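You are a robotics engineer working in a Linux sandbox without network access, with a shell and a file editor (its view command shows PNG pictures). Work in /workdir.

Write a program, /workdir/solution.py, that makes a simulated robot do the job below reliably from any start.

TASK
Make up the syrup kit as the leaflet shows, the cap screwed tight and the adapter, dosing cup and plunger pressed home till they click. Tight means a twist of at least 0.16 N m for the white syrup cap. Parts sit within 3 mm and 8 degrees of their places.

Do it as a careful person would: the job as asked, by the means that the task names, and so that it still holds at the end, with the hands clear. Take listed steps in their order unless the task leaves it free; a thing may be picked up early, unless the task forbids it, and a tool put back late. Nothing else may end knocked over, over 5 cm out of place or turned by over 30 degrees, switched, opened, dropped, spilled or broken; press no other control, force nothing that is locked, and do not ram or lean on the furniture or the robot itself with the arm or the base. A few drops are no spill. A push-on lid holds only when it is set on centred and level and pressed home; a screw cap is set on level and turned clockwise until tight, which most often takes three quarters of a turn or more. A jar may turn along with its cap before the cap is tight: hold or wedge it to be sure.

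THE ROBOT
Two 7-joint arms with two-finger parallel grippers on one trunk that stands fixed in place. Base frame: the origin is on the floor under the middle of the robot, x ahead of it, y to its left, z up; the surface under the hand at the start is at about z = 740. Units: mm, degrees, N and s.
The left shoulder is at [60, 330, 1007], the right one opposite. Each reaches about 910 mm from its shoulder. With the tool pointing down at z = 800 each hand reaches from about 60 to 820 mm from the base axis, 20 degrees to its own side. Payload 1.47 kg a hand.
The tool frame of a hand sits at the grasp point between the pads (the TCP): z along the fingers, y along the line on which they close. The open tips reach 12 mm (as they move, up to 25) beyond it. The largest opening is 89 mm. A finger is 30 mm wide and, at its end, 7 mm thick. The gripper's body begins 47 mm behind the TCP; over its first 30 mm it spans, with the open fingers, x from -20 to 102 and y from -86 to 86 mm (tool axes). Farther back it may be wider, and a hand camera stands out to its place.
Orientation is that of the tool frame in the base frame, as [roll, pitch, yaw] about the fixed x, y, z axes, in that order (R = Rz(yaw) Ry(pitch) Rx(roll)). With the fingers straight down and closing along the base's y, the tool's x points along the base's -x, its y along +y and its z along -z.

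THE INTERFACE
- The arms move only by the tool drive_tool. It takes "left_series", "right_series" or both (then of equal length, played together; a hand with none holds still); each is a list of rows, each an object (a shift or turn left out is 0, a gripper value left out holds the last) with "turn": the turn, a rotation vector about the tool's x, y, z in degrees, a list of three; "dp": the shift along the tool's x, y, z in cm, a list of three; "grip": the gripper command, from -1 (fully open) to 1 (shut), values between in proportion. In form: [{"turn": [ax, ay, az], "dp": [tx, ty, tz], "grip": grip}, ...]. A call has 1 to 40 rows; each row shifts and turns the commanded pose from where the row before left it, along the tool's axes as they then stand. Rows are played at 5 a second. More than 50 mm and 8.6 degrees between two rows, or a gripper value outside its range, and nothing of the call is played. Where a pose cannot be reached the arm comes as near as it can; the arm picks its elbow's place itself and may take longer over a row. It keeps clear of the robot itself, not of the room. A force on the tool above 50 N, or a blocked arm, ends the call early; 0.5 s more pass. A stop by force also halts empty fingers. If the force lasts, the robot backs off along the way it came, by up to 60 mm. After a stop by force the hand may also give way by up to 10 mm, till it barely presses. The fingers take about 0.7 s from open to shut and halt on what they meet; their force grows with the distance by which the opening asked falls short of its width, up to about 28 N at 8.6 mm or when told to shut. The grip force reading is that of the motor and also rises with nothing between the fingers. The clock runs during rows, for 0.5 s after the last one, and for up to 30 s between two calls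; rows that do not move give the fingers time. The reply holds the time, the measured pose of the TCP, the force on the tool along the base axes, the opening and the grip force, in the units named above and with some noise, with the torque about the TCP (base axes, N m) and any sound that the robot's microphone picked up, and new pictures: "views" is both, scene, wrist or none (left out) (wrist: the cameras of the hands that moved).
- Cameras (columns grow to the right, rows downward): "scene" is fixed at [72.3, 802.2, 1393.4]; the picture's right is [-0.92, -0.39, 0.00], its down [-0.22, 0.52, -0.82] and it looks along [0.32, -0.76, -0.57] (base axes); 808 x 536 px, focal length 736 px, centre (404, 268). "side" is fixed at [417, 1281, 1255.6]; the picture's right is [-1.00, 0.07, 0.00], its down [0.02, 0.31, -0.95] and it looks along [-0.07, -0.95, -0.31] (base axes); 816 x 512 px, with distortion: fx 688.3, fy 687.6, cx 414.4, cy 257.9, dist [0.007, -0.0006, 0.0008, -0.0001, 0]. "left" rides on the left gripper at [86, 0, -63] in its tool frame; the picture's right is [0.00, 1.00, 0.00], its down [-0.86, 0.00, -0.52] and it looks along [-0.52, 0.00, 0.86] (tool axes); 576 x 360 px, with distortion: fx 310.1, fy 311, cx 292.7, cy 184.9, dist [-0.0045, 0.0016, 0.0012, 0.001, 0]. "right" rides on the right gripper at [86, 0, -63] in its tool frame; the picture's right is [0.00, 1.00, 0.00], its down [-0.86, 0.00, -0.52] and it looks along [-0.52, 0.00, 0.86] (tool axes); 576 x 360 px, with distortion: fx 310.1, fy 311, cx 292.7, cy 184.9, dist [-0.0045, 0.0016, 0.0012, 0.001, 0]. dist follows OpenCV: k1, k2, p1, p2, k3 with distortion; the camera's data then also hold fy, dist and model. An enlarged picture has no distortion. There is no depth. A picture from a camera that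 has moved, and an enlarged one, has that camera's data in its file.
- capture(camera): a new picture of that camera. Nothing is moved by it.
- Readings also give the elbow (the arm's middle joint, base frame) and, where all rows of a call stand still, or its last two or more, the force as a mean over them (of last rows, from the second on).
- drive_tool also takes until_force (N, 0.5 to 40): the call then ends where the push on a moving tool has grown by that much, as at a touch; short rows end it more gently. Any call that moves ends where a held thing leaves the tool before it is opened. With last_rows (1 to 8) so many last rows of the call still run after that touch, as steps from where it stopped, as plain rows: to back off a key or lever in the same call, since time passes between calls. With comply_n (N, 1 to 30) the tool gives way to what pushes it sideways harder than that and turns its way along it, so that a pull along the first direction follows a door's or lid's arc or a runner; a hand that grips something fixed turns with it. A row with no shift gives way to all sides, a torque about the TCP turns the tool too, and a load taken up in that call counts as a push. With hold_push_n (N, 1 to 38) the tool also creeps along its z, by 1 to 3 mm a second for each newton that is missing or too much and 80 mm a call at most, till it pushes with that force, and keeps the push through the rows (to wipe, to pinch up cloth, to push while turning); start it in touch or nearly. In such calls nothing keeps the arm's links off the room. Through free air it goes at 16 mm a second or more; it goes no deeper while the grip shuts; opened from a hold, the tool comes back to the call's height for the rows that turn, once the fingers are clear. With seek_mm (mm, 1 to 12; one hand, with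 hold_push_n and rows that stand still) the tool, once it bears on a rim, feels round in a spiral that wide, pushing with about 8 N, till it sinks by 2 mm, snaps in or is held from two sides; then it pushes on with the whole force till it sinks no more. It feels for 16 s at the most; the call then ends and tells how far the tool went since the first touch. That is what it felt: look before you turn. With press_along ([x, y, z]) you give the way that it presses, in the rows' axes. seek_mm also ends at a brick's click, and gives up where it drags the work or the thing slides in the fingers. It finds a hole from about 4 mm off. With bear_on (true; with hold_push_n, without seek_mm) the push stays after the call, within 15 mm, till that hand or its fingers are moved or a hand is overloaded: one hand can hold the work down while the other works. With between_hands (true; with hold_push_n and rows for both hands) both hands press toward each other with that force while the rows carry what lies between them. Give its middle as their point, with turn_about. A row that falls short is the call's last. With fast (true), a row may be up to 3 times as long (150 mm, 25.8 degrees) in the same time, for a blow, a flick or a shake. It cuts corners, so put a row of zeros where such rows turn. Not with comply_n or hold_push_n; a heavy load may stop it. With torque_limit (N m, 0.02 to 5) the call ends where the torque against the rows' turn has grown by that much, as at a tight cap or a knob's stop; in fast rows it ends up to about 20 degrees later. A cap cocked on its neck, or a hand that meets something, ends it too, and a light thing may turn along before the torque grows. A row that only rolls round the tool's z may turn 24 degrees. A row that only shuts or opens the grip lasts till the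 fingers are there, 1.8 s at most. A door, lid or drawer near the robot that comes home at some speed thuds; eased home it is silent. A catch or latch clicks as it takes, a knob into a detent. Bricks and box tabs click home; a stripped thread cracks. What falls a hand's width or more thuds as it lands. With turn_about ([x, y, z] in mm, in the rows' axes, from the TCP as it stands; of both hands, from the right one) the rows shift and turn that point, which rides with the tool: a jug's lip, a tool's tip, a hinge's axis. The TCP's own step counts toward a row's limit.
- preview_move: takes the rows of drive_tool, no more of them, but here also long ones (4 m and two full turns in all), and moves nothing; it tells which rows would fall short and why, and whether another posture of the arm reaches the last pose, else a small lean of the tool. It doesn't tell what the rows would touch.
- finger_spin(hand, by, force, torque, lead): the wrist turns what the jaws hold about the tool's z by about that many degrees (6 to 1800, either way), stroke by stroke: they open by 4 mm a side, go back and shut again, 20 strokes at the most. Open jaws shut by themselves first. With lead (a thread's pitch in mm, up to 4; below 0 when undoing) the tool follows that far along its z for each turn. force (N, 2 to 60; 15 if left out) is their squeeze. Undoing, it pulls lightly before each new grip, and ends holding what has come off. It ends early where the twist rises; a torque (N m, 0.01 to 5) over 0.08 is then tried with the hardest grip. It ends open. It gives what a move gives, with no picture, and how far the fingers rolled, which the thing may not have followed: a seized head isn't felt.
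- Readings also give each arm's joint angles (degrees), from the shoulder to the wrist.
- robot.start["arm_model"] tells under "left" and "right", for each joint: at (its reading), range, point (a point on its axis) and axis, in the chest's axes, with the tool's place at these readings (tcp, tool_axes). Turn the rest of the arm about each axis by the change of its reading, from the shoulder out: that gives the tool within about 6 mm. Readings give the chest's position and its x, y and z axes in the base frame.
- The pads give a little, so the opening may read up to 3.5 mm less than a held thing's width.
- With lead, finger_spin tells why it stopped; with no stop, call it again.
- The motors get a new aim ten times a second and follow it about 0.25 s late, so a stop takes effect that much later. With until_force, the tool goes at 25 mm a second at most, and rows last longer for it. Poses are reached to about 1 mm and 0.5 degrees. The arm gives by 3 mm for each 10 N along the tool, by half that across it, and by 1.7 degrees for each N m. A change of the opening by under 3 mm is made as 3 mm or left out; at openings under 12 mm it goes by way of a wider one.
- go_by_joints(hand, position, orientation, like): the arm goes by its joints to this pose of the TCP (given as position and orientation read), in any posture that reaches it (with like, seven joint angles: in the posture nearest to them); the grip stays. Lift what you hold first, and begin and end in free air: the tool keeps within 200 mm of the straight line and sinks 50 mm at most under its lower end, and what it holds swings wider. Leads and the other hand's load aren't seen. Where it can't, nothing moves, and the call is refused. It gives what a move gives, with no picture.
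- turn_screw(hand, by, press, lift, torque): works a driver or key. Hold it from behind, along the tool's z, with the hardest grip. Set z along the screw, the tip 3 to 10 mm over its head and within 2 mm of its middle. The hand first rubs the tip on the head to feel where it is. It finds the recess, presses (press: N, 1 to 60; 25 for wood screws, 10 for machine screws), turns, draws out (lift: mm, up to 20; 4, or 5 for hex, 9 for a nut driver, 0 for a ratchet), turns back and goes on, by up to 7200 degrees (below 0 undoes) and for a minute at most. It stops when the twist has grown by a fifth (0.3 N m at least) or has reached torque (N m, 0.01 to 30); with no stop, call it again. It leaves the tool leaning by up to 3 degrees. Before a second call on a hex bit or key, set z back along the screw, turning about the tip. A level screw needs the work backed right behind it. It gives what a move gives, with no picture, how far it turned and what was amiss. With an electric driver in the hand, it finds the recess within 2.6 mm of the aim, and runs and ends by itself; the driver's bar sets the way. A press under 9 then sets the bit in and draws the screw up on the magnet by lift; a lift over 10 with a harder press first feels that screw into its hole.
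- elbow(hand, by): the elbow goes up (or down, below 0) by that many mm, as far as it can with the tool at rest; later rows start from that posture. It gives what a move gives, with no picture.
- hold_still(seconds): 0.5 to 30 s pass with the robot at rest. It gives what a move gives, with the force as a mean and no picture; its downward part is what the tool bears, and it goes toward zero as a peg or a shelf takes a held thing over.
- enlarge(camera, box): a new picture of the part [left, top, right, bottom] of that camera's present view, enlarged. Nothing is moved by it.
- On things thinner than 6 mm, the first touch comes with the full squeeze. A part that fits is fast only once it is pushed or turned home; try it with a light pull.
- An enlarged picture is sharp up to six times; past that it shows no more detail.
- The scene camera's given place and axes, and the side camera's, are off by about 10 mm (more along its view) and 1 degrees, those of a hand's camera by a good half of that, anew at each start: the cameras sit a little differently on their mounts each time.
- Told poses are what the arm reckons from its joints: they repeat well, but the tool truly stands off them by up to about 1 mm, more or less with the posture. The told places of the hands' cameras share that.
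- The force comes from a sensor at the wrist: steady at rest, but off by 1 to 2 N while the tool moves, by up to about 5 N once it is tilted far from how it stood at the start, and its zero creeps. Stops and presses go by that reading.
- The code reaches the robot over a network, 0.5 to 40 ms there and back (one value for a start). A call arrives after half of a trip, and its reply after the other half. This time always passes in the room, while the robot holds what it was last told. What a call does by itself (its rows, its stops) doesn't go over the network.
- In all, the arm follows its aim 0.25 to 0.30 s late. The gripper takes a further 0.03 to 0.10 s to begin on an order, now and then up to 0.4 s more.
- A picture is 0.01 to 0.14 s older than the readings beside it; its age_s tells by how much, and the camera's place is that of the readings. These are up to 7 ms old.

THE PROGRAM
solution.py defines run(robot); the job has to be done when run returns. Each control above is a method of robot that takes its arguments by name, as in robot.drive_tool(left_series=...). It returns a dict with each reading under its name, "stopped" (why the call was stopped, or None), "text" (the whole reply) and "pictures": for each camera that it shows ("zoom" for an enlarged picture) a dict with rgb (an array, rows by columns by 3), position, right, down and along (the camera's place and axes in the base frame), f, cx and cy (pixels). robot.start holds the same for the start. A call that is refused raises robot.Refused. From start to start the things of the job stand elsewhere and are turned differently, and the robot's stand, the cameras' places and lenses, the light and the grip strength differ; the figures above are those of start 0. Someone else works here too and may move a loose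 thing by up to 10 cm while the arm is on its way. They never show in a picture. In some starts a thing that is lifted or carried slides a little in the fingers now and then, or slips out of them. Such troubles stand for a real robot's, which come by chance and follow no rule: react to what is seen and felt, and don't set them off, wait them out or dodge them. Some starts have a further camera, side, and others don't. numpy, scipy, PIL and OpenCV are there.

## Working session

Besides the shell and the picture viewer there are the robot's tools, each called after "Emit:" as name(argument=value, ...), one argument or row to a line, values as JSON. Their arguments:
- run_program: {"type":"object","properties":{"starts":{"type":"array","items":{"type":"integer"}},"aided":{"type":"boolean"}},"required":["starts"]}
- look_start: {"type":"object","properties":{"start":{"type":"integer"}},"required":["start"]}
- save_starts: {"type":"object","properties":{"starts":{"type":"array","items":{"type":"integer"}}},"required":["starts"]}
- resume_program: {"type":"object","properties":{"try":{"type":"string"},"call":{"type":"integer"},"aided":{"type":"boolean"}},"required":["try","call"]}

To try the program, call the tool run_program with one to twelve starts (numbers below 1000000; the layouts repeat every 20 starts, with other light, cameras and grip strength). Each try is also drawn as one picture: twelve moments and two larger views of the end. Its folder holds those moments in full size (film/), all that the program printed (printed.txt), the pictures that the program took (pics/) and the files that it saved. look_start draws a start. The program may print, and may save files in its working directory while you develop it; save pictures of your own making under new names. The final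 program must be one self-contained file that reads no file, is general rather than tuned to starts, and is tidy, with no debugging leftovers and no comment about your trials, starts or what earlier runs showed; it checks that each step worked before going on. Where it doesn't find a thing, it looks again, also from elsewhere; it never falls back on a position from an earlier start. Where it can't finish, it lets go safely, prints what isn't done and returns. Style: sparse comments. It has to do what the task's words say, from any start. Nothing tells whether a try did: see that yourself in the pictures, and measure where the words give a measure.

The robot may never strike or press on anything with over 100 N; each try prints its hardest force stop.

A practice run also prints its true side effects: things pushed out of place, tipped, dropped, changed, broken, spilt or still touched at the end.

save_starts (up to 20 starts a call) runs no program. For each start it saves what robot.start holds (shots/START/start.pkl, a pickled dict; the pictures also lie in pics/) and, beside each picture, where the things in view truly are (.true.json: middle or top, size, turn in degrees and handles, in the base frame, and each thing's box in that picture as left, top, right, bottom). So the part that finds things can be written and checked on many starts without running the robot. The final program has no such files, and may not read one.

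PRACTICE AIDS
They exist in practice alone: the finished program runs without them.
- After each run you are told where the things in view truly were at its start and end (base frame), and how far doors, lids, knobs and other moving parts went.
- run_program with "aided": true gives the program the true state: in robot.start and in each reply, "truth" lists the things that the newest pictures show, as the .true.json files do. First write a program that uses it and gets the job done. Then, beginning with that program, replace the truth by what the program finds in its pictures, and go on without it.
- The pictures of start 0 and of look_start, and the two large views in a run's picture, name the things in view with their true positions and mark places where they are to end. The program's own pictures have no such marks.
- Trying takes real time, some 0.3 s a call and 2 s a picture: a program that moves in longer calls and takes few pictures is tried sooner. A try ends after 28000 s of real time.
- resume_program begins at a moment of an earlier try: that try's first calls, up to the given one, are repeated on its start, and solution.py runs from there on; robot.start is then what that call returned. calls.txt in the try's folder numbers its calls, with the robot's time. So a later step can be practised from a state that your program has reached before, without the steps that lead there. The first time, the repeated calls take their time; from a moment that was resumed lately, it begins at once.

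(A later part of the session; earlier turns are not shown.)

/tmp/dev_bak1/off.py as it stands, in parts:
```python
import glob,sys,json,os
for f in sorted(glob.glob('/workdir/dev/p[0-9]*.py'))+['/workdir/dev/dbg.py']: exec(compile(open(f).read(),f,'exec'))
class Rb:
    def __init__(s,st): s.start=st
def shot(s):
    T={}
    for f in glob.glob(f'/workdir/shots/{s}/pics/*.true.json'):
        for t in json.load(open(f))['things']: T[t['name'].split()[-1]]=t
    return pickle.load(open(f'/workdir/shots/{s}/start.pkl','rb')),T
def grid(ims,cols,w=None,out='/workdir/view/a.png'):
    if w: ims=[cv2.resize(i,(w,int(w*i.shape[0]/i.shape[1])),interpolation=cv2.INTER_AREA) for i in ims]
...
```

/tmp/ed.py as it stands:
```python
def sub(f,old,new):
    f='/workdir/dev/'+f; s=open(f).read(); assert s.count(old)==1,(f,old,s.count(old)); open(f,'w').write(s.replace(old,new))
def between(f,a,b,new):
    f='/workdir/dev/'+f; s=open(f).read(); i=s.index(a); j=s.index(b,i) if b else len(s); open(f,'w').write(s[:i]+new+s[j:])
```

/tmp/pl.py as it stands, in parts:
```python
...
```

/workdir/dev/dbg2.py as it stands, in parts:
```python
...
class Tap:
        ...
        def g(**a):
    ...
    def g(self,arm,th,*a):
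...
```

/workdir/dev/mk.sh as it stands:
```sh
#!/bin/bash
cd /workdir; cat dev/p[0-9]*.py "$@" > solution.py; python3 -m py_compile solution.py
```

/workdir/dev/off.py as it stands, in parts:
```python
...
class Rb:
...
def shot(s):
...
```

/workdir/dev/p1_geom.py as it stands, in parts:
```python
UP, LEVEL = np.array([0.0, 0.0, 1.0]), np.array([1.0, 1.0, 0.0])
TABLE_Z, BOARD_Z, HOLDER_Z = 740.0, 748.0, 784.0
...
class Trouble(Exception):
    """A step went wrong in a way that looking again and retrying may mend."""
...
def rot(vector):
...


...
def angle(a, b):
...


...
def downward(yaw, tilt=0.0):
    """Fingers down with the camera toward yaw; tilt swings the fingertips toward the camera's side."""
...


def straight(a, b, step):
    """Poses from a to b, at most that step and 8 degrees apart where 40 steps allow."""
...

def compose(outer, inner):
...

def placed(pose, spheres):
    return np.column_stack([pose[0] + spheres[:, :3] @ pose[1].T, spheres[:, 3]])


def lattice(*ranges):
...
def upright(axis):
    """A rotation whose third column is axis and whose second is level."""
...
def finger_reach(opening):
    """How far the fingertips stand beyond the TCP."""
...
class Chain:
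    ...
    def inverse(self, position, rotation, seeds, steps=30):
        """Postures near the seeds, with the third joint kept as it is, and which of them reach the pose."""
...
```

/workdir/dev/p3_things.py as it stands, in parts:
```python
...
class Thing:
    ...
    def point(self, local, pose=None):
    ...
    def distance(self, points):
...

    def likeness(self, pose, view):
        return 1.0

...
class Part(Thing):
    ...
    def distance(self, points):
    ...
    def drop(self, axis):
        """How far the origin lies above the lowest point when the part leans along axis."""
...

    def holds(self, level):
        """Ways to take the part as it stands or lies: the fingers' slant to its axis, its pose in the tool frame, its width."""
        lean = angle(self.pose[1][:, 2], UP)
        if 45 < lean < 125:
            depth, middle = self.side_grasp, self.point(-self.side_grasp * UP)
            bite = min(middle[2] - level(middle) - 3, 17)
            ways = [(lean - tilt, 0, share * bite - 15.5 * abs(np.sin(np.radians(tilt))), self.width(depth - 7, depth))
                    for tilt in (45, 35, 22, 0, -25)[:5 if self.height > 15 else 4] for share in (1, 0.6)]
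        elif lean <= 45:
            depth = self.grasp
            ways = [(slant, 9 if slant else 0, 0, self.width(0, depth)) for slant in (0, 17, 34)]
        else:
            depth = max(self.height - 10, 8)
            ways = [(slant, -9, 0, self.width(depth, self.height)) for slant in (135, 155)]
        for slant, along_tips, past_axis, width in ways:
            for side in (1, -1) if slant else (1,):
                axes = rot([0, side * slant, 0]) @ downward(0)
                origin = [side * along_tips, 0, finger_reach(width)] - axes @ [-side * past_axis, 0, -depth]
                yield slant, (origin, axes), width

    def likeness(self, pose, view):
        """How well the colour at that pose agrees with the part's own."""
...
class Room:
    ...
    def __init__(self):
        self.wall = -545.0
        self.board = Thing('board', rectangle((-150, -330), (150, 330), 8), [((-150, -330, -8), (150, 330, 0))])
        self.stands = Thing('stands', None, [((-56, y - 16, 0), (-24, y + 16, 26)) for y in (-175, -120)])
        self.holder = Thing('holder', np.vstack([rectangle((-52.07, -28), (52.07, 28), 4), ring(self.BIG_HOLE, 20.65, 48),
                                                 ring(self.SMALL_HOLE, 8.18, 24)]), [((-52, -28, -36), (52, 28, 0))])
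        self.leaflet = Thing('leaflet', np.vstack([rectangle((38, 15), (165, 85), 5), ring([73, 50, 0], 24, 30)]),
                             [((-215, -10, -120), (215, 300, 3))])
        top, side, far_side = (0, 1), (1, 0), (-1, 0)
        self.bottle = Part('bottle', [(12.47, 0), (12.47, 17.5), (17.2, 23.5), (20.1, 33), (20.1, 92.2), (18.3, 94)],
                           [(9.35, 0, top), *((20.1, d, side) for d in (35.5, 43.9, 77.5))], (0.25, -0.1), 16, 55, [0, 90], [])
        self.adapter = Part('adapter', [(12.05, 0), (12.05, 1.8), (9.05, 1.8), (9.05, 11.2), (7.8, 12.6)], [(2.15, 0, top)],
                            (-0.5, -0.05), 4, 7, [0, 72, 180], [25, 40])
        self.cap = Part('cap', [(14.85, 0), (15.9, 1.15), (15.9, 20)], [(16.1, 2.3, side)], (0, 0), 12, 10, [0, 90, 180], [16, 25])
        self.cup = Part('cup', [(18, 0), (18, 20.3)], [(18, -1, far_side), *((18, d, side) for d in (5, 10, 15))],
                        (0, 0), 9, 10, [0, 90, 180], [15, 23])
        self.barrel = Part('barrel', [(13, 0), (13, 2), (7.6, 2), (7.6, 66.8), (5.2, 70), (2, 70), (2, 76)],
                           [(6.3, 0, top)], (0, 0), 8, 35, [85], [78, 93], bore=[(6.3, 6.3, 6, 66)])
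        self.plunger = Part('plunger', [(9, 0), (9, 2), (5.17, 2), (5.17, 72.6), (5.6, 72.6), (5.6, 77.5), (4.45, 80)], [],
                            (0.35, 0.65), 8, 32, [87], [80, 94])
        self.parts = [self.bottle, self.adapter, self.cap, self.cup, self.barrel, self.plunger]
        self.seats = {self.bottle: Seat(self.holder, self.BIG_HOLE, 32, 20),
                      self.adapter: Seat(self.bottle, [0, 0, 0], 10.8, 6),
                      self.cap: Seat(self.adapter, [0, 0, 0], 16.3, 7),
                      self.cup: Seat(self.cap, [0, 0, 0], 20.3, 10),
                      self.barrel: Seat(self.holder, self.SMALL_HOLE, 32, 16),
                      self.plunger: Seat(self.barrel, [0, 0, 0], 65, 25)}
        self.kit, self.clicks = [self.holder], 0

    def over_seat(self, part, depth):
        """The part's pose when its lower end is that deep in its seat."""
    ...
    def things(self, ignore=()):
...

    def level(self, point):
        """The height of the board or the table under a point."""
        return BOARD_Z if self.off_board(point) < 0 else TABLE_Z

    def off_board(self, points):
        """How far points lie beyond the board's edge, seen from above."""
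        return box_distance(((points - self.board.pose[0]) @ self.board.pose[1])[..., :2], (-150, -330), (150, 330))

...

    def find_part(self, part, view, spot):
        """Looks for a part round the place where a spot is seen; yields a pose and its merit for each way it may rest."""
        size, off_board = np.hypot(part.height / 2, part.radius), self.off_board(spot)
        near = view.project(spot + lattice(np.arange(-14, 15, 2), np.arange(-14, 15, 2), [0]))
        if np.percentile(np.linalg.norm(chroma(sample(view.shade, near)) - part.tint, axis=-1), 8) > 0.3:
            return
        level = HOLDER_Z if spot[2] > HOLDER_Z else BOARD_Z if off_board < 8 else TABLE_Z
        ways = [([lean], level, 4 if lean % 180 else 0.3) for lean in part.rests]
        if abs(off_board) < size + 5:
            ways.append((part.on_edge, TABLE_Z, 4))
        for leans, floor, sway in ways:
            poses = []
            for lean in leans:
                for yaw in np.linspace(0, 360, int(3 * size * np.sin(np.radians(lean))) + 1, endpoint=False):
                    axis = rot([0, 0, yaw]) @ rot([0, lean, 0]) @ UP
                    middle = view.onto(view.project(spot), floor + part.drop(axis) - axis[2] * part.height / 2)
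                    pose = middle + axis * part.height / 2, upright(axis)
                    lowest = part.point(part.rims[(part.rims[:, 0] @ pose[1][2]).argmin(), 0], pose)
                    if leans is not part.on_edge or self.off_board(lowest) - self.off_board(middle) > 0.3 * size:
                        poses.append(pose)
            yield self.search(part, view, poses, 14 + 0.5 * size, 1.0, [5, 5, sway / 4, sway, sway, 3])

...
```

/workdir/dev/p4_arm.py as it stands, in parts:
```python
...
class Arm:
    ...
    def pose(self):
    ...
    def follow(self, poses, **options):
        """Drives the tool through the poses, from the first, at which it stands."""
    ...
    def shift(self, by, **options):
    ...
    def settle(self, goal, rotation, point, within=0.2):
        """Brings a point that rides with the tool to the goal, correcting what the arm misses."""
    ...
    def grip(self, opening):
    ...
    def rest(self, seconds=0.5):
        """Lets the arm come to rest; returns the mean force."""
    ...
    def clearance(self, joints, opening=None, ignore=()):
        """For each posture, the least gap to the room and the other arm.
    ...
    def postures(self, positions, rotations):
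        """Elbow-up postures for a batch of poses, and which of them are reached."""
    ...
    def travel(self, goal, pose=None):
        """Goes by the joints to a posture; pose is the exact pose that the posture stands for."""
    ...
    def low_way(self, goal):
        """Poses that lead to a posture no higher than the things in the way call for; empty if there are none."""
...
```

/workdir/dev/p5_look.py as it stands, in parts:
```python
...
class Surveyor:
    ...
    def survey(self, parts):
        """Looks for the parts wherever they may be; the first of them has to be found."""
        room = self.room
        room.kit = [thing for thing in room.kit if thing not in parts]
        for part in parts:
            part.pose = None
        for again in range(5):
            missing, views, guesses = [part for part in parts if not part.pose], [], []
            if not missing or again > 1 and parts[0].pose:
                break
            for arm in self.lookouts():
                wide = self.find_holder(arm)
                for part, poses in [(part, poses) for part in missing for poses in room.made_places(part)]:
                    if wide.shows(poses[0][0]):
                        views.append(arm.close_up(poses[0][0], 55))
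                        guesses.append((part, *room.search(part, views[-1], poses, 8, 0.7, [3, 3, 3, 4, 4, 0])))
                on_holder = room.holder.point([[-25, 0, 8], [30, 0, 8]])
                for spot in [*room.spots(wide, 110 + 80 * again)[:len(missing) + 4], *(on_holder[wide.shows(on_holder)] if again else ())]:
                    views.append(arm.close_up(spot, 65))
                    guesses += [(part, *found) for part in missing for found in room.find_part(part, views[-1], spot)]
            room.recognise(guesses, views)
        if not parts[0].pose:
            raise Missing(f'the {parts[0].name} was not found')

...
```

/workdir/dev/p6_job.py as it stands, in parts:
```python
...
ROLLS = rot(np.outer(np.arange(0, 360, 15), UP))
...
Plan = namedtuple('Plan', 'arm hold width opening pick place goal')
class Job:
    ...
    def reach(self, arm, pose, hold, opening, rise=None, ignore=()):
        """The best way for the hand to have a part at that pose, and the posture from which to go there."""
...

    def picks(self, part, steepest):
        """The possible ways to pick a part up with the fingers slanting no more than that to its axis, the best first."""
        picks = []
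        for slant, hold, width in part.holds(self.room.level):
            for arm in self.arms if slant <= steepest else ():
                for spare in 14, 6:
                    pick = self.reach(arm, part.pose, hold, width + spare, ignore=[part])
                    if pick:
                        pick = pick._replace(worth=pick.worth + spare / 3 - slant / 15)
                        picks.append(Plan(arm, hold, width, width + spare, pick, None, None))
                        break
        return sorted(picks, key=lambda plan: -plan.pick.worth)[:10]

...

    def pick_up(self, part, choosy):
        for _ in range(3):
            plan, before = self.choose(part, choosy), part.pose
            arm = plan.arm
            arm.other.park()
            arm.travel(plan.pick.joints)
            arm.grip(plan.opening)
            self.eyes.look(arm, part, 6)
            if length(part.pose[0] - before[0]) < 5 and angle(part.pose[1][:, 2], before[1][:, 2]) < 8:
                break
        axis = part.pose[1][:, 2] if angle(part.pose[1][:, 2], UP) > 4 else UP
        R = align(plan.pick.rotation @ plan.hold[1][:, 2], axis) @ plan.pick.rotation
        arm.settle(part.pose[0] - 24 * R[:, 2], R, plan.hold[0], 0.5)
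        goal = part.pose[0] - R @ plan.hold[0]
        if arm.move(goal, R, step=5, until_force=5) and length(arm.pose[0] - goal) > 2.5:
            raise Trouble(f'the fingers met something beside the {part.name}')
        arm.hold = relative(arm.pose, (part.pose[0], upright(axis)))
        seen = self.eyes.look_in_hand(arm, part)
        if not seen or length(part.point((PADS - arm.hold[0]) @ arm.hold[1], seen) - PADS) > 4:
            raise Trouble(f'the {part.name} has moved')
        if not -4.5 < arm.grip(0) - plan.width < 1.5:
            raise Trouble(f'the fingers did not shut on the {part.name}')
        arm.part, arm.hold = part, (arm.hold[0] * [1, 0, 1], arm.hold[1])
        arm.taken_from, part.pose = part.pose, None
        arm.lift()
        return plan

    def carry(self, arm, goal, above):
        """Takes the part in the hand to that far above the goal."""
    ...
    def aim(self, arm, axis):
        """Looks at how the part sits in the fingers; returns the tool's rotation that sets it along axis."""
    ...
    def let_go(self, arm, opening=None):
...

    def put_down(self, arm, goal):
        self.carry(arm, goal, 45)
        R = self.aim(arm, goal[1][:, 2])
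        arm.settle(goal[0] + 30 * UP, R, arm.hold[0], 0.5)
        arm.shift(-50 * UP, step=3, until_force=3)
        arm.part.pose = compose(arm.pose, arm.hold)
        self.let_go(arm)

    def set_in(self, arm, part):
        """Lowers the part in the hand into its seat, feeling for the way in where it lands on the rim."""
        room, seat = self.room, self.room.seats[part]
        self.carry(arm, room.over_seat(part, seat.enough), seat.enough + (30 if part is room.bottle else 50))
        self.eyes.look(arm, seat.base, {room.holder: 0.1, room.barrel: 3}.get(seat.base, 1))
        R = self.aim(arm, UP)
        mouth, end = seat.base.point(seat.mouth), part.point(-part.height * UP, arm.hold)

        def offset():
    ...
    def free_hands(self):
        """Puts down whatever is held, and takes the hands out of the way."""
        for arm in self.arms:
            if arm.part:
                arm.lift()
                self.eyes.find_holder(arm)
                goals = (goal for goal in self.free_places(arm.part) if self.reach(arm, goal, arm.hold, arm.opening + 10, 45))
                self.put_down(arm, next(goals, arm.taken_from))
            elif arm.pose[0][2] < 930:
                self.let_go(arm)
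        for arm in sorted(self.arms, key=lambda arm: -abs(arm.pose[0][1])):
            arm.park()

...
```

```bash
cd /workdir; mkdir -p dev/old/v5; cp dev/p*.py dev/old/v5/; cat > /tmp/e1.py <<'EOF'
exec(open('/tmp/ed.py').read())
between('p3_things.py','    def holds(self, level):','    def likeness(self, pose, view):\n        """How well the colour','''    def holds(self, level, at_ends=False):
        """Ways to take the part as it stands or lies: the fingers' slant to its axis, its pose in the tool frame, its width."""
        lean, ways = angle(self.pose[1][:, 2], UP), []
        if 45 < lean < 125:
            for depth in (12, self.height - 14) if at_ends and self.height > 50 else (self.side_grasp,):
                middle, width = self.point(-depth * UP), self.width(depth - 7, depth)
                bite = min(middle[2] - level(middle) - 3, 17)
                ways += [(depth, lean - tilt, 0, share * bite - 15.5 * abs(np.sin(np.radians(tilt))), width)
                         for tilt in (45, 35, 22, 0, -25)[:5 if self.height > 15 else 4] for share in (1, 0.6)]
        elif lean <= 45:
            ways = [(self.grasp, slant, 9 if slant else 0, 0, self.width(0, self.grasp)) for slant in (0, 17, 34)]
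        else:
            depth = max(self.height - 10, 8)
            ways = [(depth, slant, -9, 0, self.width(depth, self.height)) for slant in (135, 155)]
        for depth, slant, along_tips, past_axis, width in ways:
            for side in (1, -1) if slant else (1,):
                axes = rot([0, side * slant, 0]) @ downward(0)
                origin = [side * along_tips, 0, finger_reach(width)] - axes @ [-side * past_axis, 0, -depth]
                yield slant, (origin, axes), width

''')
sub('p3_things.py',"(0.35, 0.65), 8, 32, [87], [80, 94])","(0.35, 0.65), 8, 32, [0, 87], [80, 94])")
between('p3_things.py','    def level(self, point):','    def off_board','''    def level(self, point):
        """The height of the holder, the board or the table under a point."""
        if point[2] > HOLDER_Z and self.holder.distance(point) < 25:
            return HOLDER_Z
        return BOARD_Z if self.off_board(point) < 0 else TABLE_Z

''')
between('p6_job.py','    def picks(self, part, steepest):','    def pick_up(','''    def picks(self, part, steepest, at_ends=False):
        """The possible ways to pick a part up with the fingers slanting no more than that to its axis, the best first."""
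        picks = []
        for slant, hold, width in part.holds(self.room.level, at_ends):
            for arm in self.arms if slant <= steepest else ():
                for spare in 14, 6:
                    pick = self.reach(arm, part.pose, hold, width + spare, ignore=[part])
                    if pick:
                        pick = pick._replace(worth=pick.worth + spare / 3 - slant / 15)
                        picks.append(Plan(arm, hold, width, width + spare, pick, None, None))
                        break
        return sorted(picks, key=lambda plan: -plan.pick.worth)[:10]

    def complete(self, picks, part, goal):
        """The best of the picks with which the part can be brought to the goal."""
        plans = [plan._replace(place=self.reach(plan.arm, goal, plan.hold, plan.width + 10, 70, [part])) for plan in picks]
        return max((plan for plan in plans if plan.place), key=lambda plan: plan.pick.worth + plan.place.worth, default=None)

    def free_places(self, part):
        """Poses in which the part can rest on the board: standing before lying, and near the holder."""
        room = self.room
        spots = room.board.point(lattice(np.arange(-100, 61, 40), np.arange(-270, 271, 45), [0]))
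        gaps = np.min([thing.distance(spots + 10 * UP) for thing in room.things([room.board, part])], 0)
        spots = spots[np.argsort(np.linalg.norm(spots - room.holder.pose[0], axis=1) - 6 * np.minimum(gaps, 90))[:7]]
        lying = rot([0, next(lean for lean in part.rests if lean), 0]) @ UP
        standing = [] if part in (room.barrel, room.plunger) else [UP]
        for axis in standing + [rot(yaw * UP) @ lying for yaw in (180, 120, 240, 75, 285)]:
            for spot in spots:
                yield spot + axis * LEVEL * part.height / 2 + part.drop(axis) * UP, upright(axis)

    def is_handy(self, part, pose):
        """Whether the part, at that pose, could well be taken so as to set it upright."""
        before, part.pose = part.pose, pose
        picks = self.picks(part, 68)
        part.pose = before
        return bool(picks) and picks[0].pick.worth > 3

    def choose(self, part, choosy):
        """A plan that takes the part to its seat or, where that can't be done (well) in one go, to a better place."""
        picks = self.picks(part, 68 if part.height > 50 else 0)
        plan = self.complete(picks, part, self.room.over_seat(part, self.room.seats[part].enough))
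        if plan and (plan.pick.worth > 3 or not choosy):
            return plan
        picks = self.picks(part, 180) or self.picks(part, 180, at_ends=True)
        for goal in self.free_places(part):
            detour = self.complete(picks, part, raised(goal, 8))
            if detour and plan and detour.pick.worth < plan.pick.worth + 3:
                break
            if detour and self.is_handy(part, goal):
                return detour._replace(goal=goal)
        if not plan:
            raise Trouble(f'there is no way to take the {part.name}')
        return plan

''')
between('p6_job.py','    def put_down(self, arm, goal):','    def set_in(','''    def put_down(self, arm, goal):
        self.carry(arm, raised(goal, 8), 45)
        R = self.aim(arm, goal[1][:, 2])
        arm.settle(goal[0] + 38 * UP, R, arm.hold[0], 0.5)
        arm.shift(-50 * UP, step=3, until_force=3)
        arm.part.pose = compose(arm.pose, arm.hold)[0] * LEVEL + goal[0] * UP, goal[1]
        self.let_go(arm)

''')
sub('p6_job.py',"""                goals = (goal for goal in self.free_places(arm.part) if self.reach(arm, goal, arm.hold, arm.opening + 10, 45))
""","""                goals = (goal for goal in self.free_places(arm.part)
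                         if self.reach(arm, raised(goal, 8), arm.hold, arm.opening + 10, 45))
""")
sub('p1_geom.py',"def placed(pose, spheres):",'''def raised(pose, by):
    return pose[0] + by * UP, pose[1]


def placed(pose, spheres):''')
EOF
python3 /tmp/e1.py; cat > /tmp/ch.py <<'EOF'
# replay choose on saved survey states: ch.py RUN idx NAME
exec(open('/workdir/dev/off.py').read())
def load(run,idx):
    D=[d for d in pickle.load(open(f'/workdir/runs/{run}/data.pkl','rb')) if d['kind']=='survey']
    d=D[idx]; st,_=shot(0); job=Job(Rb(st)); room=job.room
    for n,p in d['after'].items(): getattr(room,n).pose=p
    room.kit=[getattr(room,n) for n in d['kit']]
    return job,room,D
def tell(job,p):
    for k in range(3):
        t0=time.time()
        try: pl=job.choose(p,k==0)
        except Trouble as e: print('  ',e); break
        print('  ',p.name,pl.arm.hand,'pick %.1f place %.1f'%(pl.pick.worth,pl.place.worth),'hold',pl.hold[0],'slant %.0f'%angle(pl.hold[1][:,2],-UP),'goal',pl.goal and (pl.goal[0],pl.goal[1][:,2]),'t%.1f'%(time.time()-t0))
        if not pl.goal: break
        p.pose=pl.goal
if __name__=='__main__' and len(sys.argv)>1:
    for a in sys.argv[1:]:
        run,idx,name=a.split(':'); job,room,D=load(run,int(idx)); p=getattr(room,name); print(a,len(D),p.pose and (p.pose[0],p.pose[1][:,2]),room.holder.pose[0])
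        if p.pose: tell(job,p)
EOF
grep -c survey runs/042_start30[014]/log.txt; grep -n -E 'survey|INJECT|Setback' runs/042_start304/log.txt | head -20; python3 /tmp/ch.py 042_start300:2:barrel 042_start301:1:bottle
```

```text
runs/042_start300/log.txt:27
runs/042_start301/log.txt:8
runs/042_start304/log.txt:10
12:#140 survey 49 views
80:INJECT barrel 0.18 [ 542. -119.  894.]
81:Setback: the barrel slipped out of the fingers
91:#528 survey 29 views
100:#574 survey 24 views
103:Setback: there is no way to take the barrel
111:#617 survey 22 views
122:#679 survey 32 views
125:Setback: there is no way to take the barrel
135:#736 survey 29 views
144:#782 survey 24 views
155:Setback: the barrel is not where it was
163:#906 survey 22 views
178:INJECT plunger 0.85 [ 514.  -125.8  940.8]
179:Setback: the plunger slipped out of the fingers
189:#1025 survey 27 views
206:Setback: the plunger is not where it was
216:#1188 survey 25 views
042_start300:2:barrel 27 (array([458.25,  41.73, 792.42]), array([0.79, 0.61, 0.  ])) [421.64  49.55 783.78]
   barrel left pick 0.4 place 15.4 hold [-35.     0.    21.71] slant 90 goal (array([253.5 ,  47.83, 761.42]), array([-1.  ,  0.  ,  0.09])) t9.1
   barrel right pick 9.1 place 6.2 hold [-31.81   0.    10.33] slant 63 goal None t2.5
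042_start301:1:bottle 8 (array([542.27, -67.82, 767.41]), array([1.  , 0.07, 0.01])) [408.93 -90.81 782.42]
   bottle right pick 15.9 place 14.8 hold [54.95  0.   13.91] slant 90 goal (array([227.84,  -7.55, 767.84]), array([-1.,  0.,  0.])) t9.0
   bottle right pick 15.6 place 16.9 hold [-55.     0.    13.77] slant 90 goal (array([227.84,  -7.55, 767.84]), array([-1.,  0.,  0.])) t7.5
   bottle right pick 15.6 place 16.9 hold [-55.     0.    13.77] slant 90 goal (array([227.84,  -7.55, 767.84]), array([-1.,  0.,  0.])) t7.1
```

```bash
cd /workdir; cat > /tmp/t1.py <<'EOF'
import sys; sys.argv=sys.argv[:1]
exec(open('/tmp/ch.py').read())
job,room,D=load('042_start301',1); p=room.bottle
print(room.board.pose[0])
goals=list(job.free_places(p))
for pose in p.pose,goals[7]:
    p.pose=pose; print('pose',pose[0],pose[1][:,2])
    for pl in job.picks(p,180)+job.picks(p,68):
        ok=[job.reach(pl.arm,raised(g,8),pl.hold,pl.width+10,70,[p]) for g in goals[:7]]
        print(pl.arm.hand,'%.1f'%pl.pick.worth,pl.hold[0],'slant %.0f'%angle(pl.hold[1][:,2],-UP),[o and round(o.worth) for o in ok])
print([g[0] for g in goals[:7]])
EOF
python3 /tmp/t1.py
```

```text
[380.73 -90.55 747.74]
pose [542.27 -67.82 767.41] [1.   0.07 0.01]
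right 15.9 [54.95  0.   13.91] slant 90 [None, None, None, None, None, None, None]
left 14.7 [54.95  0.   13.91] slant 90 [None, None, None, None, None, None, None]
left 11.6 [-54.95   0.    13.91] slant 90 [None, None, None, None, None, None, None]
right 10.8 [54.91  0.    7.46] slant 90 [None, None, None, None, None, None, None]
left 10.8 [-49.42   0.    -0.58] slant 68 [None, None, None, None, None, None, None]
right 9.7 [-54.95   0.    13.91] slant 90 [None, None, None, None, None, None, None]
left 9.6 [54.91  0.    7.46] slant 90 [None, None, None, None, None, None, None]
left 8.2 [-51.27   0.    44.01] slant 115 [None, None, None, None, None, None, None]
left 8.2 [51.27  0.   44.01] slant 115 [None, None, None, None, None, None, None]
right 8.1 [51.27  0.   44.01] slant 115 [None, None, None, None, None, None, None]
left 10.8 [-49.42   0.    -0.58] slant 68 [None, None, None, None, None, None, None]
right 7.5 [-49.42   0.    -0.58] slant 68 [None, None, None, None, None, None, None]
left 5.5 [-46.97   0.    -6.55] slant 68 [None, None, None, None, None, None, None]
right 2.2 [-46.97   0.    -6.55] slant 68 [None, None, None, None, None, None, None]
pose [227.84  -7.55 767.84] [-1.  0.  0.]
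right 15.6 [-55.     0.    13.77] slant 90 [None, None, None, None, None, None, None]
left 15.5 [-55.     0.    13.77] slant 90 [None, None, None, None, None, None, None]
left 13.5 [55.    0.   13.77] slant 90 [None, None, None, None, None, None, None]
right 13.5 [55.    0.   13.77] slant 90 [None, None, None, None, None, None, None]
right 12.8 [-51.35   0.    43.89] slant 115 [None, None, None, None, None, None, None]
left 12.6 [-51.35   0.    43.89] slant 115 [None, None, None, None, None, None, None]
right 12.2 [-49.39   0.    -0.72] slant 68 [None, None, None, None, None, None, None]
left 12.2 [-49.39   0.    -0.72] slant 68 [None, None, None, None, None, None, None]
right 10.6 [-55.     0.     7.03] slant 90 [None, None, None, None, None, None, None]
left 10.5 [-55.     0.     7.03] slant 90 [None, None, None, None, None, None, None]
right 12.2 [-49.39   0.    -0.72] slant 68 [None, None, None, None, None, None, None]
left 12.2 [-49.39   0.    -0.72] slant 68 [None, None, None, None, None, None, None]
left 6.7 [-46.86   0.    -6.96] slant 68 [None, None, None, None, None, None, None]
right 6.7 [-46.86   0.    -6.96] slant 68 [None, None, None, None, None, None, None]
[array([274.84,  -7.55, 841.74]), array([351.6 ,  42.78, 841.76]), array([311.69,  40.06, 841.75]), array([391.51,  45.5 , 841.76]), array([388.45,  90.4 , 841.77]), array([271.78,  37.34, 841.74]), array([348.54,  87.68, 841.76])]
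```

```bash
cd /workdir; cat > /tmp/t1.py <<'EOF'
import sys; sys.argv=sys.argv[:1]
exec(open('/tmp/ch.py').read())
job,room,D=load('042_start301',1); p=room.bottle
goals=list(job.free_places(p))
def why(arm,pose,hold,opening,rise=None,ignore=()):
    R = pose[1] @ ROLLS @ hold[1].T
    R = R[R[:, 2, 2] < -0.35]
    if not len(R): return '-'
    positions = pose[0] - R @ hold[0]
    near, reached = arm.postures(positions, R)
    far, too = arm.chain.inverse(positions + (rise * UP if rise else -65 * R[:, :, 2]), R, near)
    gap, rm = arm.clearance(near, opening, ignore), arm.clearance(far, opening, ignore)
    ok=reached&too
    return '%d/%d/%d gap %s'%(len(R),reached.sum(),ok.sum(),'%.0f,%.0f'%max(zip(gap[ok],rm[ok])) if ok.any() else '')
for pose in p.pose,goals[7],goals[7*4+3]:
    p.pose=pose; print('pose',pose[0],pose[1][:,2])
    for slant,hold,w in p.holds(room.level):
        if slant<70: print('%.0f'%slant,hold[0],*[why(a,p.pose,hold,w+6,None,[p]).ljust(22) for a in job.arms],'| stand',*[why(a,raised(goals[3],8),hold,w+10,70,[p]).ljust(22) for a in job.arms])
EOF
python3 /tmp/t1.py
```

```text
pose [542.27 -67.82 767.41] [1.   0.07 0.01]
45 [-35.02   0.   -18.86] 9/2/1 gap -89,-117     9/4/2 gap -76,-71      | stand 24/20/20 gap 36,55     24/21/21 gap 36,55    
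45 [ 35.02   0.   -18.86] 9/4/3 gap -59,-80      9/6/4 gap -56,-74      | stand 24/20/20 gap 38,55     24/22/22 gap 38,55    
45 [-39.6    0.   -14.32] 9/3/1 gap -87,-115     9/4/2 gap -75,-70      | stand 24/20/20 gap 36,55     24/21/21 gap 36,55    
45 [ 39.6    0.   -14.32] 9/4/3 gap -57,-77      9/6/4 gap -53,-71      | stand 24/20/20 gap 38,55     24/22/22 gap 38,55    
55 [-40.71   0.   -13.82] 9/4/3 gap -7,-16       9/6/4 gap -6,-13       | stand 24/20/20 gap 12,55     24/16/16 gap 12,55    
55 [ 40.71   0.   -13.82] 9/5/4 gap -41,-49      9/7/6 gap -40,-48      | stand 24/18/18 gap 36,55     24/16/16 gap 36,31    
55 [-44.44   0.    -8.55] 9/4/3 gap -4,-12       9/6/4 gap -3,-9        | stand 24/20/20 gap 12,55     24/16/16 gap 12,55    
55 [44.44  0.   -8.55] 9/5/4 gap -37,-46      9/7/6 gap -37,-45      | stand 24/18/18 gap 36,55     24/16/16 gap 36,55    
68 [-46.97   0.    -6.55] 9/5/4 gap 4,42         9/7/6 gap 4,42         | stand 24/17/17 gap -19,51    24/13/13 gap -19,45   
68 [46.97  0.   -6.55] 9/6/5 gap -18,-11      9/8/7 gap -18,-11      | stand 24/17/17 gap 34,55     24/13/13 gap 34,29    
68 [-49.42   0.    -0.58] 9/5/4 gap 11,45        9/7/6 gap 11,45        | stand 24/17/17 gap -19,51    24/13/13 gap -19,42   
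68 [49.42  0.   -0.58] 9/6/5 gap -15,-8       9/8/7 gap -15,-8       | stand 24/17/17 gap 34,55     24/13/13 gap 34,25    
pose [227.84  -7.55 767.84] [-1.  0.  0.]
45 [-34.74   0.   -19.18] 9/5/5 gap -26,-23      9/5/5 gap -26,-23      | stand 24/20/20 gap 35,55     24/21/21 gap 35,55    
45 [ 34.74   0.   -19.18] 9/6/6 gap -26,-53      9/6/6 gap -26,-53      | stand 24/20/20 gap 38,55     24/22/22 gap 38,55    
45 [-39.5    0.   -14.42] 9/5/5 gap -20,-22      9/5/5 gap -20,-22      | stand 24/20/20 gap 35,55     24/21/21 gap 35,55    
45 [ 39.5    0.   -14.42] 9/6/6 gap -20,-53      9/6/6 gap -20,-53      | stand 24/20/20 gap 38,55     24/22/22 gap 38,55    
55 [-40.5    0.   -14.19] 9/6/6 gap 4,-3         9/6/6 gap 4,-3         | stand 24/20/20 gap 11,55     24/16/16 gap 11,55    
55 [ 40.5    0.   -14.19] 9/6/6 gap -3,-41       9/6/6 gap -3,-41       | stand 24/18/18 gap 36,55     24/16/16 gap 36,31    
55 [-44.36   0.    -8.67] 9/6/6 gap 10,0         9/6/6 gap 10,0         | stand 24/20/20 gap 11,55     24/16/16 gap 11,55    
55 [44.36  0.   -8.67] 9/6/6 gap -3,-41       9/6/6 gap -3,-41       | stand 24/18/18 gap 36,55     24/16/16 gap 36,55    
68 [-46.86   0.    -6.96] 9/7/6 gap 4,36         9/7/6 gap 4,36         | stand 24/17/17 gap -20,50    24/13/13 gap -20,44   
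68 [46.86  0.   -6.96] 9/7/6 gap 4,-17        9/7/6 gap 4,-17        | stand 24/17/17 gap 34,55     24/13/13 gap 34,29    
68 [-49.39   0.    -0.72] 9/7/6 gap 11,40        9/7/6 gap 11,40        | stand 24/17/17 gap -20,50    24/13/13 gap -20,41   
68 [49.39  0.   -0.72] 9/7/6 gap 7,-13        9/7/6 gap 7,-13        | stand 24/17/17 gap 34,55     24/13/13 gap 34,25    
pose [403.67  90.9  767.86] [0.26 0.97 0.  ]
45 [-34.72   0.   -19.2 ] 9/7/6 gap 4,50         9/4/2 gap -7,20        | stand 24/20/20 gap 35,55     24/21/21 gap 35,55    
45 [ 34.72   0.   -19.2 ] 9/7/7 gap 3,49         9/6/4 gap -3,41        | stand 24/20/20 gap 38,55     24/22/22 gap 38,55    
45 [-39.49   0.   -14.43] 9/7/6 gap 11,55        9/4/2 gap -6,25        | stand 24/20/20 gap 35,55     24/21/21 gap 35,55    
45 [ 39.49   0.   -14.43] 9/7/7 gap 9,55         9/6/4 gap 4,36         | stand 24/20/20 gap 38,55     24/22/22 gap 38,55    
55 [-40.48   0.   -14.21] 9/6/6 gap 4,55         9/6/4 gap 4,55         | stand 24/20/20 gap 11,55     24/16/16 gap 11,55    
55 [ 40.48   0.   -14.21] 9/6/6 gap 4,55         9/7/6 gap 4,55         | stand 24/18/18 gap 36,55     24/16/16 gap 36,31    
55 [-44.35   0.    -8.68] 9/6/6 gap 11,55        9/6/4 gap 11,55        | stand 24/20/20 gap 11,55     24/16/16 gap 11,55    
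55 [44.35  0.   -8.68] 9/6/6 gap 11,55        9/7/6 gap 11,55        | stand 24/18/18 gap 36,55     24/16/16 gap 36,55    
68 [-46.85   0.    -6.99] 9/7/7 gap 4,55         9/7/6 gap 4,55         | stand 24/17/17 gap -20,50    24/13/13 gap -20,44   
68 [46.85  0.   -6.99] 9/7/7 gap 4,55         9/8/7 gap 4,55         | stand 24/17/17 gap 34,55     24/13/13 gap 34,29    
68 [-49.38   0.    -0.73] 9/7/7 gap 11,55        9/7/6 gap 11,55        | stand 24/17/17 gap -20,50    24/13/13 gap -20,41   
68 [49.38  0.   -0.73] 9/7/7 gap 11,55        9/8/7 gap 11,55        | stand 24/17/17 gap 34,55     24/13/13 gap 34,25    
```

```bash
cd /workdir; cat > /tmp/e1.py <<'EOF'
exec(open('/tmp/ed.py').read())
sub('p6_job.py',"key=lambda plan: -plan.pick.worth)[:10]","key=lambda plan: -plan.pick.worth)")
sub('p6_job.py',"picks = self.picks(part, 68 if part.height > 50 else 0)\n","picks = self.picks(part, 68 if part.height > 50 else 0)[:10]\n")
sub('p6_job.py',"picks = self.picks(part, 68)\n","picks = self.picks(part, 56)\n")
EOF
python3 /tmp/e1.py; python3 /tmp/ch.py 042_start300:2:barrel 042_start301:1:bottle 042_start304:2:barrel; python3 /tmp/pl.py
```

```text
042_start300:2:barrel 27 (array([458.25,  41.73, 792.42]), array([0.79, 0.61, 0.  ])) [421.64  49.55 783.78]
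   barrel left pick 4.3 place 14.6 hold [-30.34   0.    42.75] slant 115 goal (array([291.27, 183.47, 761.41]), array([-1.  ,  0.  ,  0.09])) t14.1
   barrel right pick 3.9 place 11.5 hold [-29.69   0.     5.91] slant 50 goal None t2.8
042_start301:1:bottle 8 (array([542.27, -67.82, 767.41]), array([1.  , 0.07, 0.01])) [408.93 -90.81 782.42]
   bottle right pick 15.9 place 13.7 hold [54.95  0.   13.91] slant 90 goal (array([304.6 ,  42.78, 767.86]), array([-1.,  0.,  0.])) t9.6
   bottle right pick 10.1 place 11.3 hold [-44.35   0.    -8.68] slant 55 goal None t1.3
042_start304:2:barrel 10 (array([480.24, -90.31, 790.47]), array([-0.91,  0.41,  0.  ])) [520.38 -77.01 782.06]
   barrel right pick -0.2 place 15.8 hold [31.02  0.    6.5 ] slant 45 goal None t4.5
0 | bot l22/17 | ada l21/14 | cap l21/17 | cup r18/15 | bar r5/16 b-50 o29 | plu r22/17 | t3.3
1 | bot r22/17 | ada r20/14 | cap r21/17 | cup r22/16 | bar r4/15R b93 o29 | plu r22/17 | t12.5
2 | bot r22/17 | ada l21/11 | cap r21/17 | cup r22/16 | bar r13/9 b-63 o29 | plu r22/17 | t4.6
3 | bot l22/17 | ada l21/14 | cap l21/17 | cup r22/16 | bar l4/2R b-118 o29 | plu r22/17 | t9.1
4 | bot l22/17 | ada r21/14 | cap l21/17 | cup r22/16 | bar r6/15 b-50 o29 | plu r22/17 | t5.4
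5 | bot r22/17 | ada l16/14 | cap l21/17 | cup l22/16 | bar r2/15 b-50 o29 | plu r22/17 | t8.0
6 | bot r22/17 | ada r21/14 | cap r21/17 | cup r22/16 | bar r7/12 b44 o29 | plu r22/17 | t4.9
7 | bot l21/17 | ada l19/17R b17 o38 | cap l18/17 | cup l20/16 | bar l9/11 b63 o29 | plu l22/17 | t7.7
8 | bot l22/17 | ada l21/14 | cap l21/17 | cup l21/16 | bar r8/17 b-51 o29 | plu l21/17 | t4.4
9 | bot l22/17 | ada l21/14 | cap r21/17 | cup r22/16 | bar r2/9 b-63 o29 | plu r22/17 | t9.5
10 | bot r21/17 | ada r20/14 | cap r20/17 | cup r22/16 | bar r7/13 b40 o29 | plu r22/17 | t4.5
11 | bot l22/16 | ada r21/14 | cap l16/16R b-17 o46 | cup r22/16 | bar l4/4 b-63 o29 | plu r22/17 | t8.0
12 | bot l22/17 | ada l21/14 | cap l21/17 | cup l21/16 | bar l7/12 b40 o21 | plu r22/17 | t3.6
13 | bot l22/17 | ada l21/14 | cap l21/17 | cup r22/16 | bar l13/8 b-50 o29 | plu r22/17 | t5.1
14 | bot l22/17 | ada l21/14 | cap l21/17 | cup l19/16 | bar l7/17R b85 o29 | plu l21/17 | t9.2
15 | bot l22/17 | ada l20/14 | cap r21/17 | cup l22/16 | bar r15/12 b40 o29 | plu r22/17 | t3.7
16 | bot l22/17 | ada l21/14 | cap l21/17 | cup l22/16 | bar r4/7 b63 o29 | plu r22/17 | t3.4
17 | bot r22/17 | ada r21/14 | cap l21/16 | cup r22/16 | bar r3/8 b63 o29 | plu r22/17 | t4.2
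18 | bot l22/17 | ada l12/15R b34 o38 | cap l21/17 | cup l22/16 | bar l10/14 b50 o29 | plu l22/17 | t6.8
19 | bot l22/17 | ada l20/14 | cap l19/17 | cup l22/16 | bar r6/14 b-50 o29 | plu r22/17 | t3.8
```

```bash
cd /workdir; for d in runs/0[2-4]*_start*; do f=$d/log.txt; [ -f $f ] || f=$d/printed.txt; if ! grep -q INJECT $f; then n=$(grep -c 'slipped out' $f); [ $n -gt 0 ] && echo $d $(grep -B3 'slipped out' $f | grep -E 'drive|go_by|hold_|slipped' | cut -c1-110 | tr '\n' ' '); fi; done; ls -d runs/0[2-4]*_start* | wc -l; grep -l INJECT runs/*/log.txt | wc -l
```

```text
runs/029_start12 r go_by t 255.4 [376.1, 207.9, 906.0] F [0.2, 0.2, 0.0] Tz 0.01 w 0.0 heard: thud stopped (right): the he TROUBLE the cap slipped out of the fingers
runs/030_start45 r drive t 469.0 [520.9, -99.0, 925.4] F [-0.3, 0.2, -0.3] Tz -0.01 w 0.0 stop 4 (right): the held thing l Setback: the bottle slipped out of the fingers r drive t 676.5 [523.0, -98.1, 881.8] F [-0.3, 0.2, 0.4] Tz 0.0 w 0.0 stop 5 (right): the held thing left Setback: the bottle slipped out of the fingers r drive t 742.5 [522.1, -99.7, 925.4] F [0.2, -0.4, 0.7] Tz -0.01 w 0.0 stop 4 (right): the held thing le Setback: the bottle slipped out of the fingers r drive t 792.9 [523.3, -96.3, 877.9] F [0.1, -0.3, 0.3] Tz -0.01 w 0.0 stop 5 (right): the held thing le Setback: the bottle slipped out of the fingers
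runs/030_start52 l drive t 162.7 [351.7, 101.8, 917.6] F [-0.1, 0.2, 0.2] Tz 0.0 w 0.0 stop 3 (left): the held thing left Setback: the bottle slipped out of the fingers
runs/031_start45 r drive t 158.8 [520.7, -97.6, 877.5] F [-0.2, 0.2, 0.1] Tz -0.01 w 0.0 stop 5 (right): the held thing le Setback: the bottle slipped out of the fingers
runs/032_start51 l go_by t 242.3 [531.4, -93.3, 917.1] F [0.5, 0.4, 0.1] Tz 0.02 w 0.0 stopped (left): the held thing left Setback: the bottle slipped out of the fingers
runs/033_start51 l drive t 348.7 [658.4, 78.6, 805.0] F [0.7, -0.2, 0.3] Tz 0.03 w 0.0 stop 5 (left): the held thing left Setback: the cap slipped out of the fingers
runs/034_start57 r drive t 226.8 [488.4, -172.8, 904.4] F [0.0, 0.0, -0.2] Tz 0.0 w 0.0 stop 6 (right): the held thing lef Setback: the bottle slipped out of the fingers
runs/034_start59 l drive t 218.1 [454.0, 307.7, 877.9] F [-0.3, -0.5, 0.1] Tz 0.0 w 0.0 stop 5 (left): the held thing left Setback: the bottle slipped out of the fingers
runs/037_start69 l drive t 235.2 [550.4, 37.9, 918.3] F [0.2, 0.1, -0.3] Tz 0.01 w 0.0 stop 8 (left): the held thing left Setback: the bottle slipped out of the fingers
runs/037_start78 l drive t 231.6 [390.5, 287.9, 881.6] F [-0.1, 0.1, 0.3] Tz 0.01 w 0.0 stop 5 (left): the held thing left Setback: the bottle slipped out of the fingers l drive t 411.5 [342.3, 165.9, 810.7] F [-0.6, 1.1, 2.1] Tz 0.05 w 0.0 stop 4 (left): the held thing left Setback: the adapter slipped out of the fingers
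runs/039_start102 r drive t 429.6 [496.5, -50.0, 805.7] F [-0.6, -0.3, -0.7] Tz 0.0 w 0.0 stop 6 (right): the held thing le Setback: the cap slipped out of the fingers
runs/041_start200 l drive t 231.2 [322.9, 169.7, 881.9] F [0.1, -0.1, 0.1] Tz 0.0 w 0.0 stop 5 (left): the held thing left Setback: the bottle slipped out of the fingers
120
8
```

```bash
cd /workdir; cat > /tmp/e1.py <<'EOF'
exec(open('/tmp/ed.py').read())
sub('p3_things.py','''    def find_part(self, part, view, spot):
        """Looks for a part round the place where a spot is seen; yields a pose and its merit for each way it may rest."""
''','''    def find_part(self, part, view, spot, propped):
        """Looks for a part round the place where a spot is seen; yields a pose and its merit for each way it may rest.

        propped: it may also lean on the things found so far.
        """
''')
sub('p3_things.py','''            ways.append((part.on_edge, TABLE_Z, 4))
''','''            ways.append((part.on_edge, TABLE_Z, 4))
        if propped and min(thing.distance(spot) for thing in self.things([self.board])) < size + 10:
            ways.append((range(15, 166, 15), BOARD_Z, 6))
''')
sub('p5_look.py','''                    guesses += [(part, *found) for part in missing for found in room.find_part(part, views[-1], spot)]
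''','''                    guesses += [(part, *found) for part in missing
                                for found in room.find_part(part, views[-1], spot, again > 1 and part is parts[0])]
''')
EOF
python3 /tmp/e1.py
cat > dev/inj.py <<'EOF'
_ferry=Arm.ferry; DROP={}
def _ferry2(self,goal):
    if not DROP:
        rng=np.random.default_rng(int(abs(self.robot.start['left_position'][0]*1000+self.robot.start['right_position'][1]*10)))
        DROP['rng']=rng
        for n in CHOOSE(rng): DROP[n]=rng.uniform(*SPAN)
    f=DROP.pop(self.part.name,None)
    if f:
        poses=[self.pose]
        for pose in self.low_way(goal): poses+=straight(poses[-1],pose,20)[1:]
        if len(poses)==1: self.travel(goal)
        poses=poses[:int(len(poses)*f)+1]
        for first in range(0,len(poses)-1,40): self.follow(poses[first:first+41])
        print('INJECT',self.part.name,'%.2f'%f,self.pose[0])
        self.grip(self.opening+8); self.grip(0)
    _ferry(self,goal)
Arm.ferry=_ferry2
SPAN=0.15,1.0
def CHOOSE(rng): return ['plunger',rng.choice(['barrel','cup','cap','adapter','bottle'])]
EOF
dev/mk.sh dev/dbg.py dev/dbg2.py dev/inj.py
```

```text
(no output)
```

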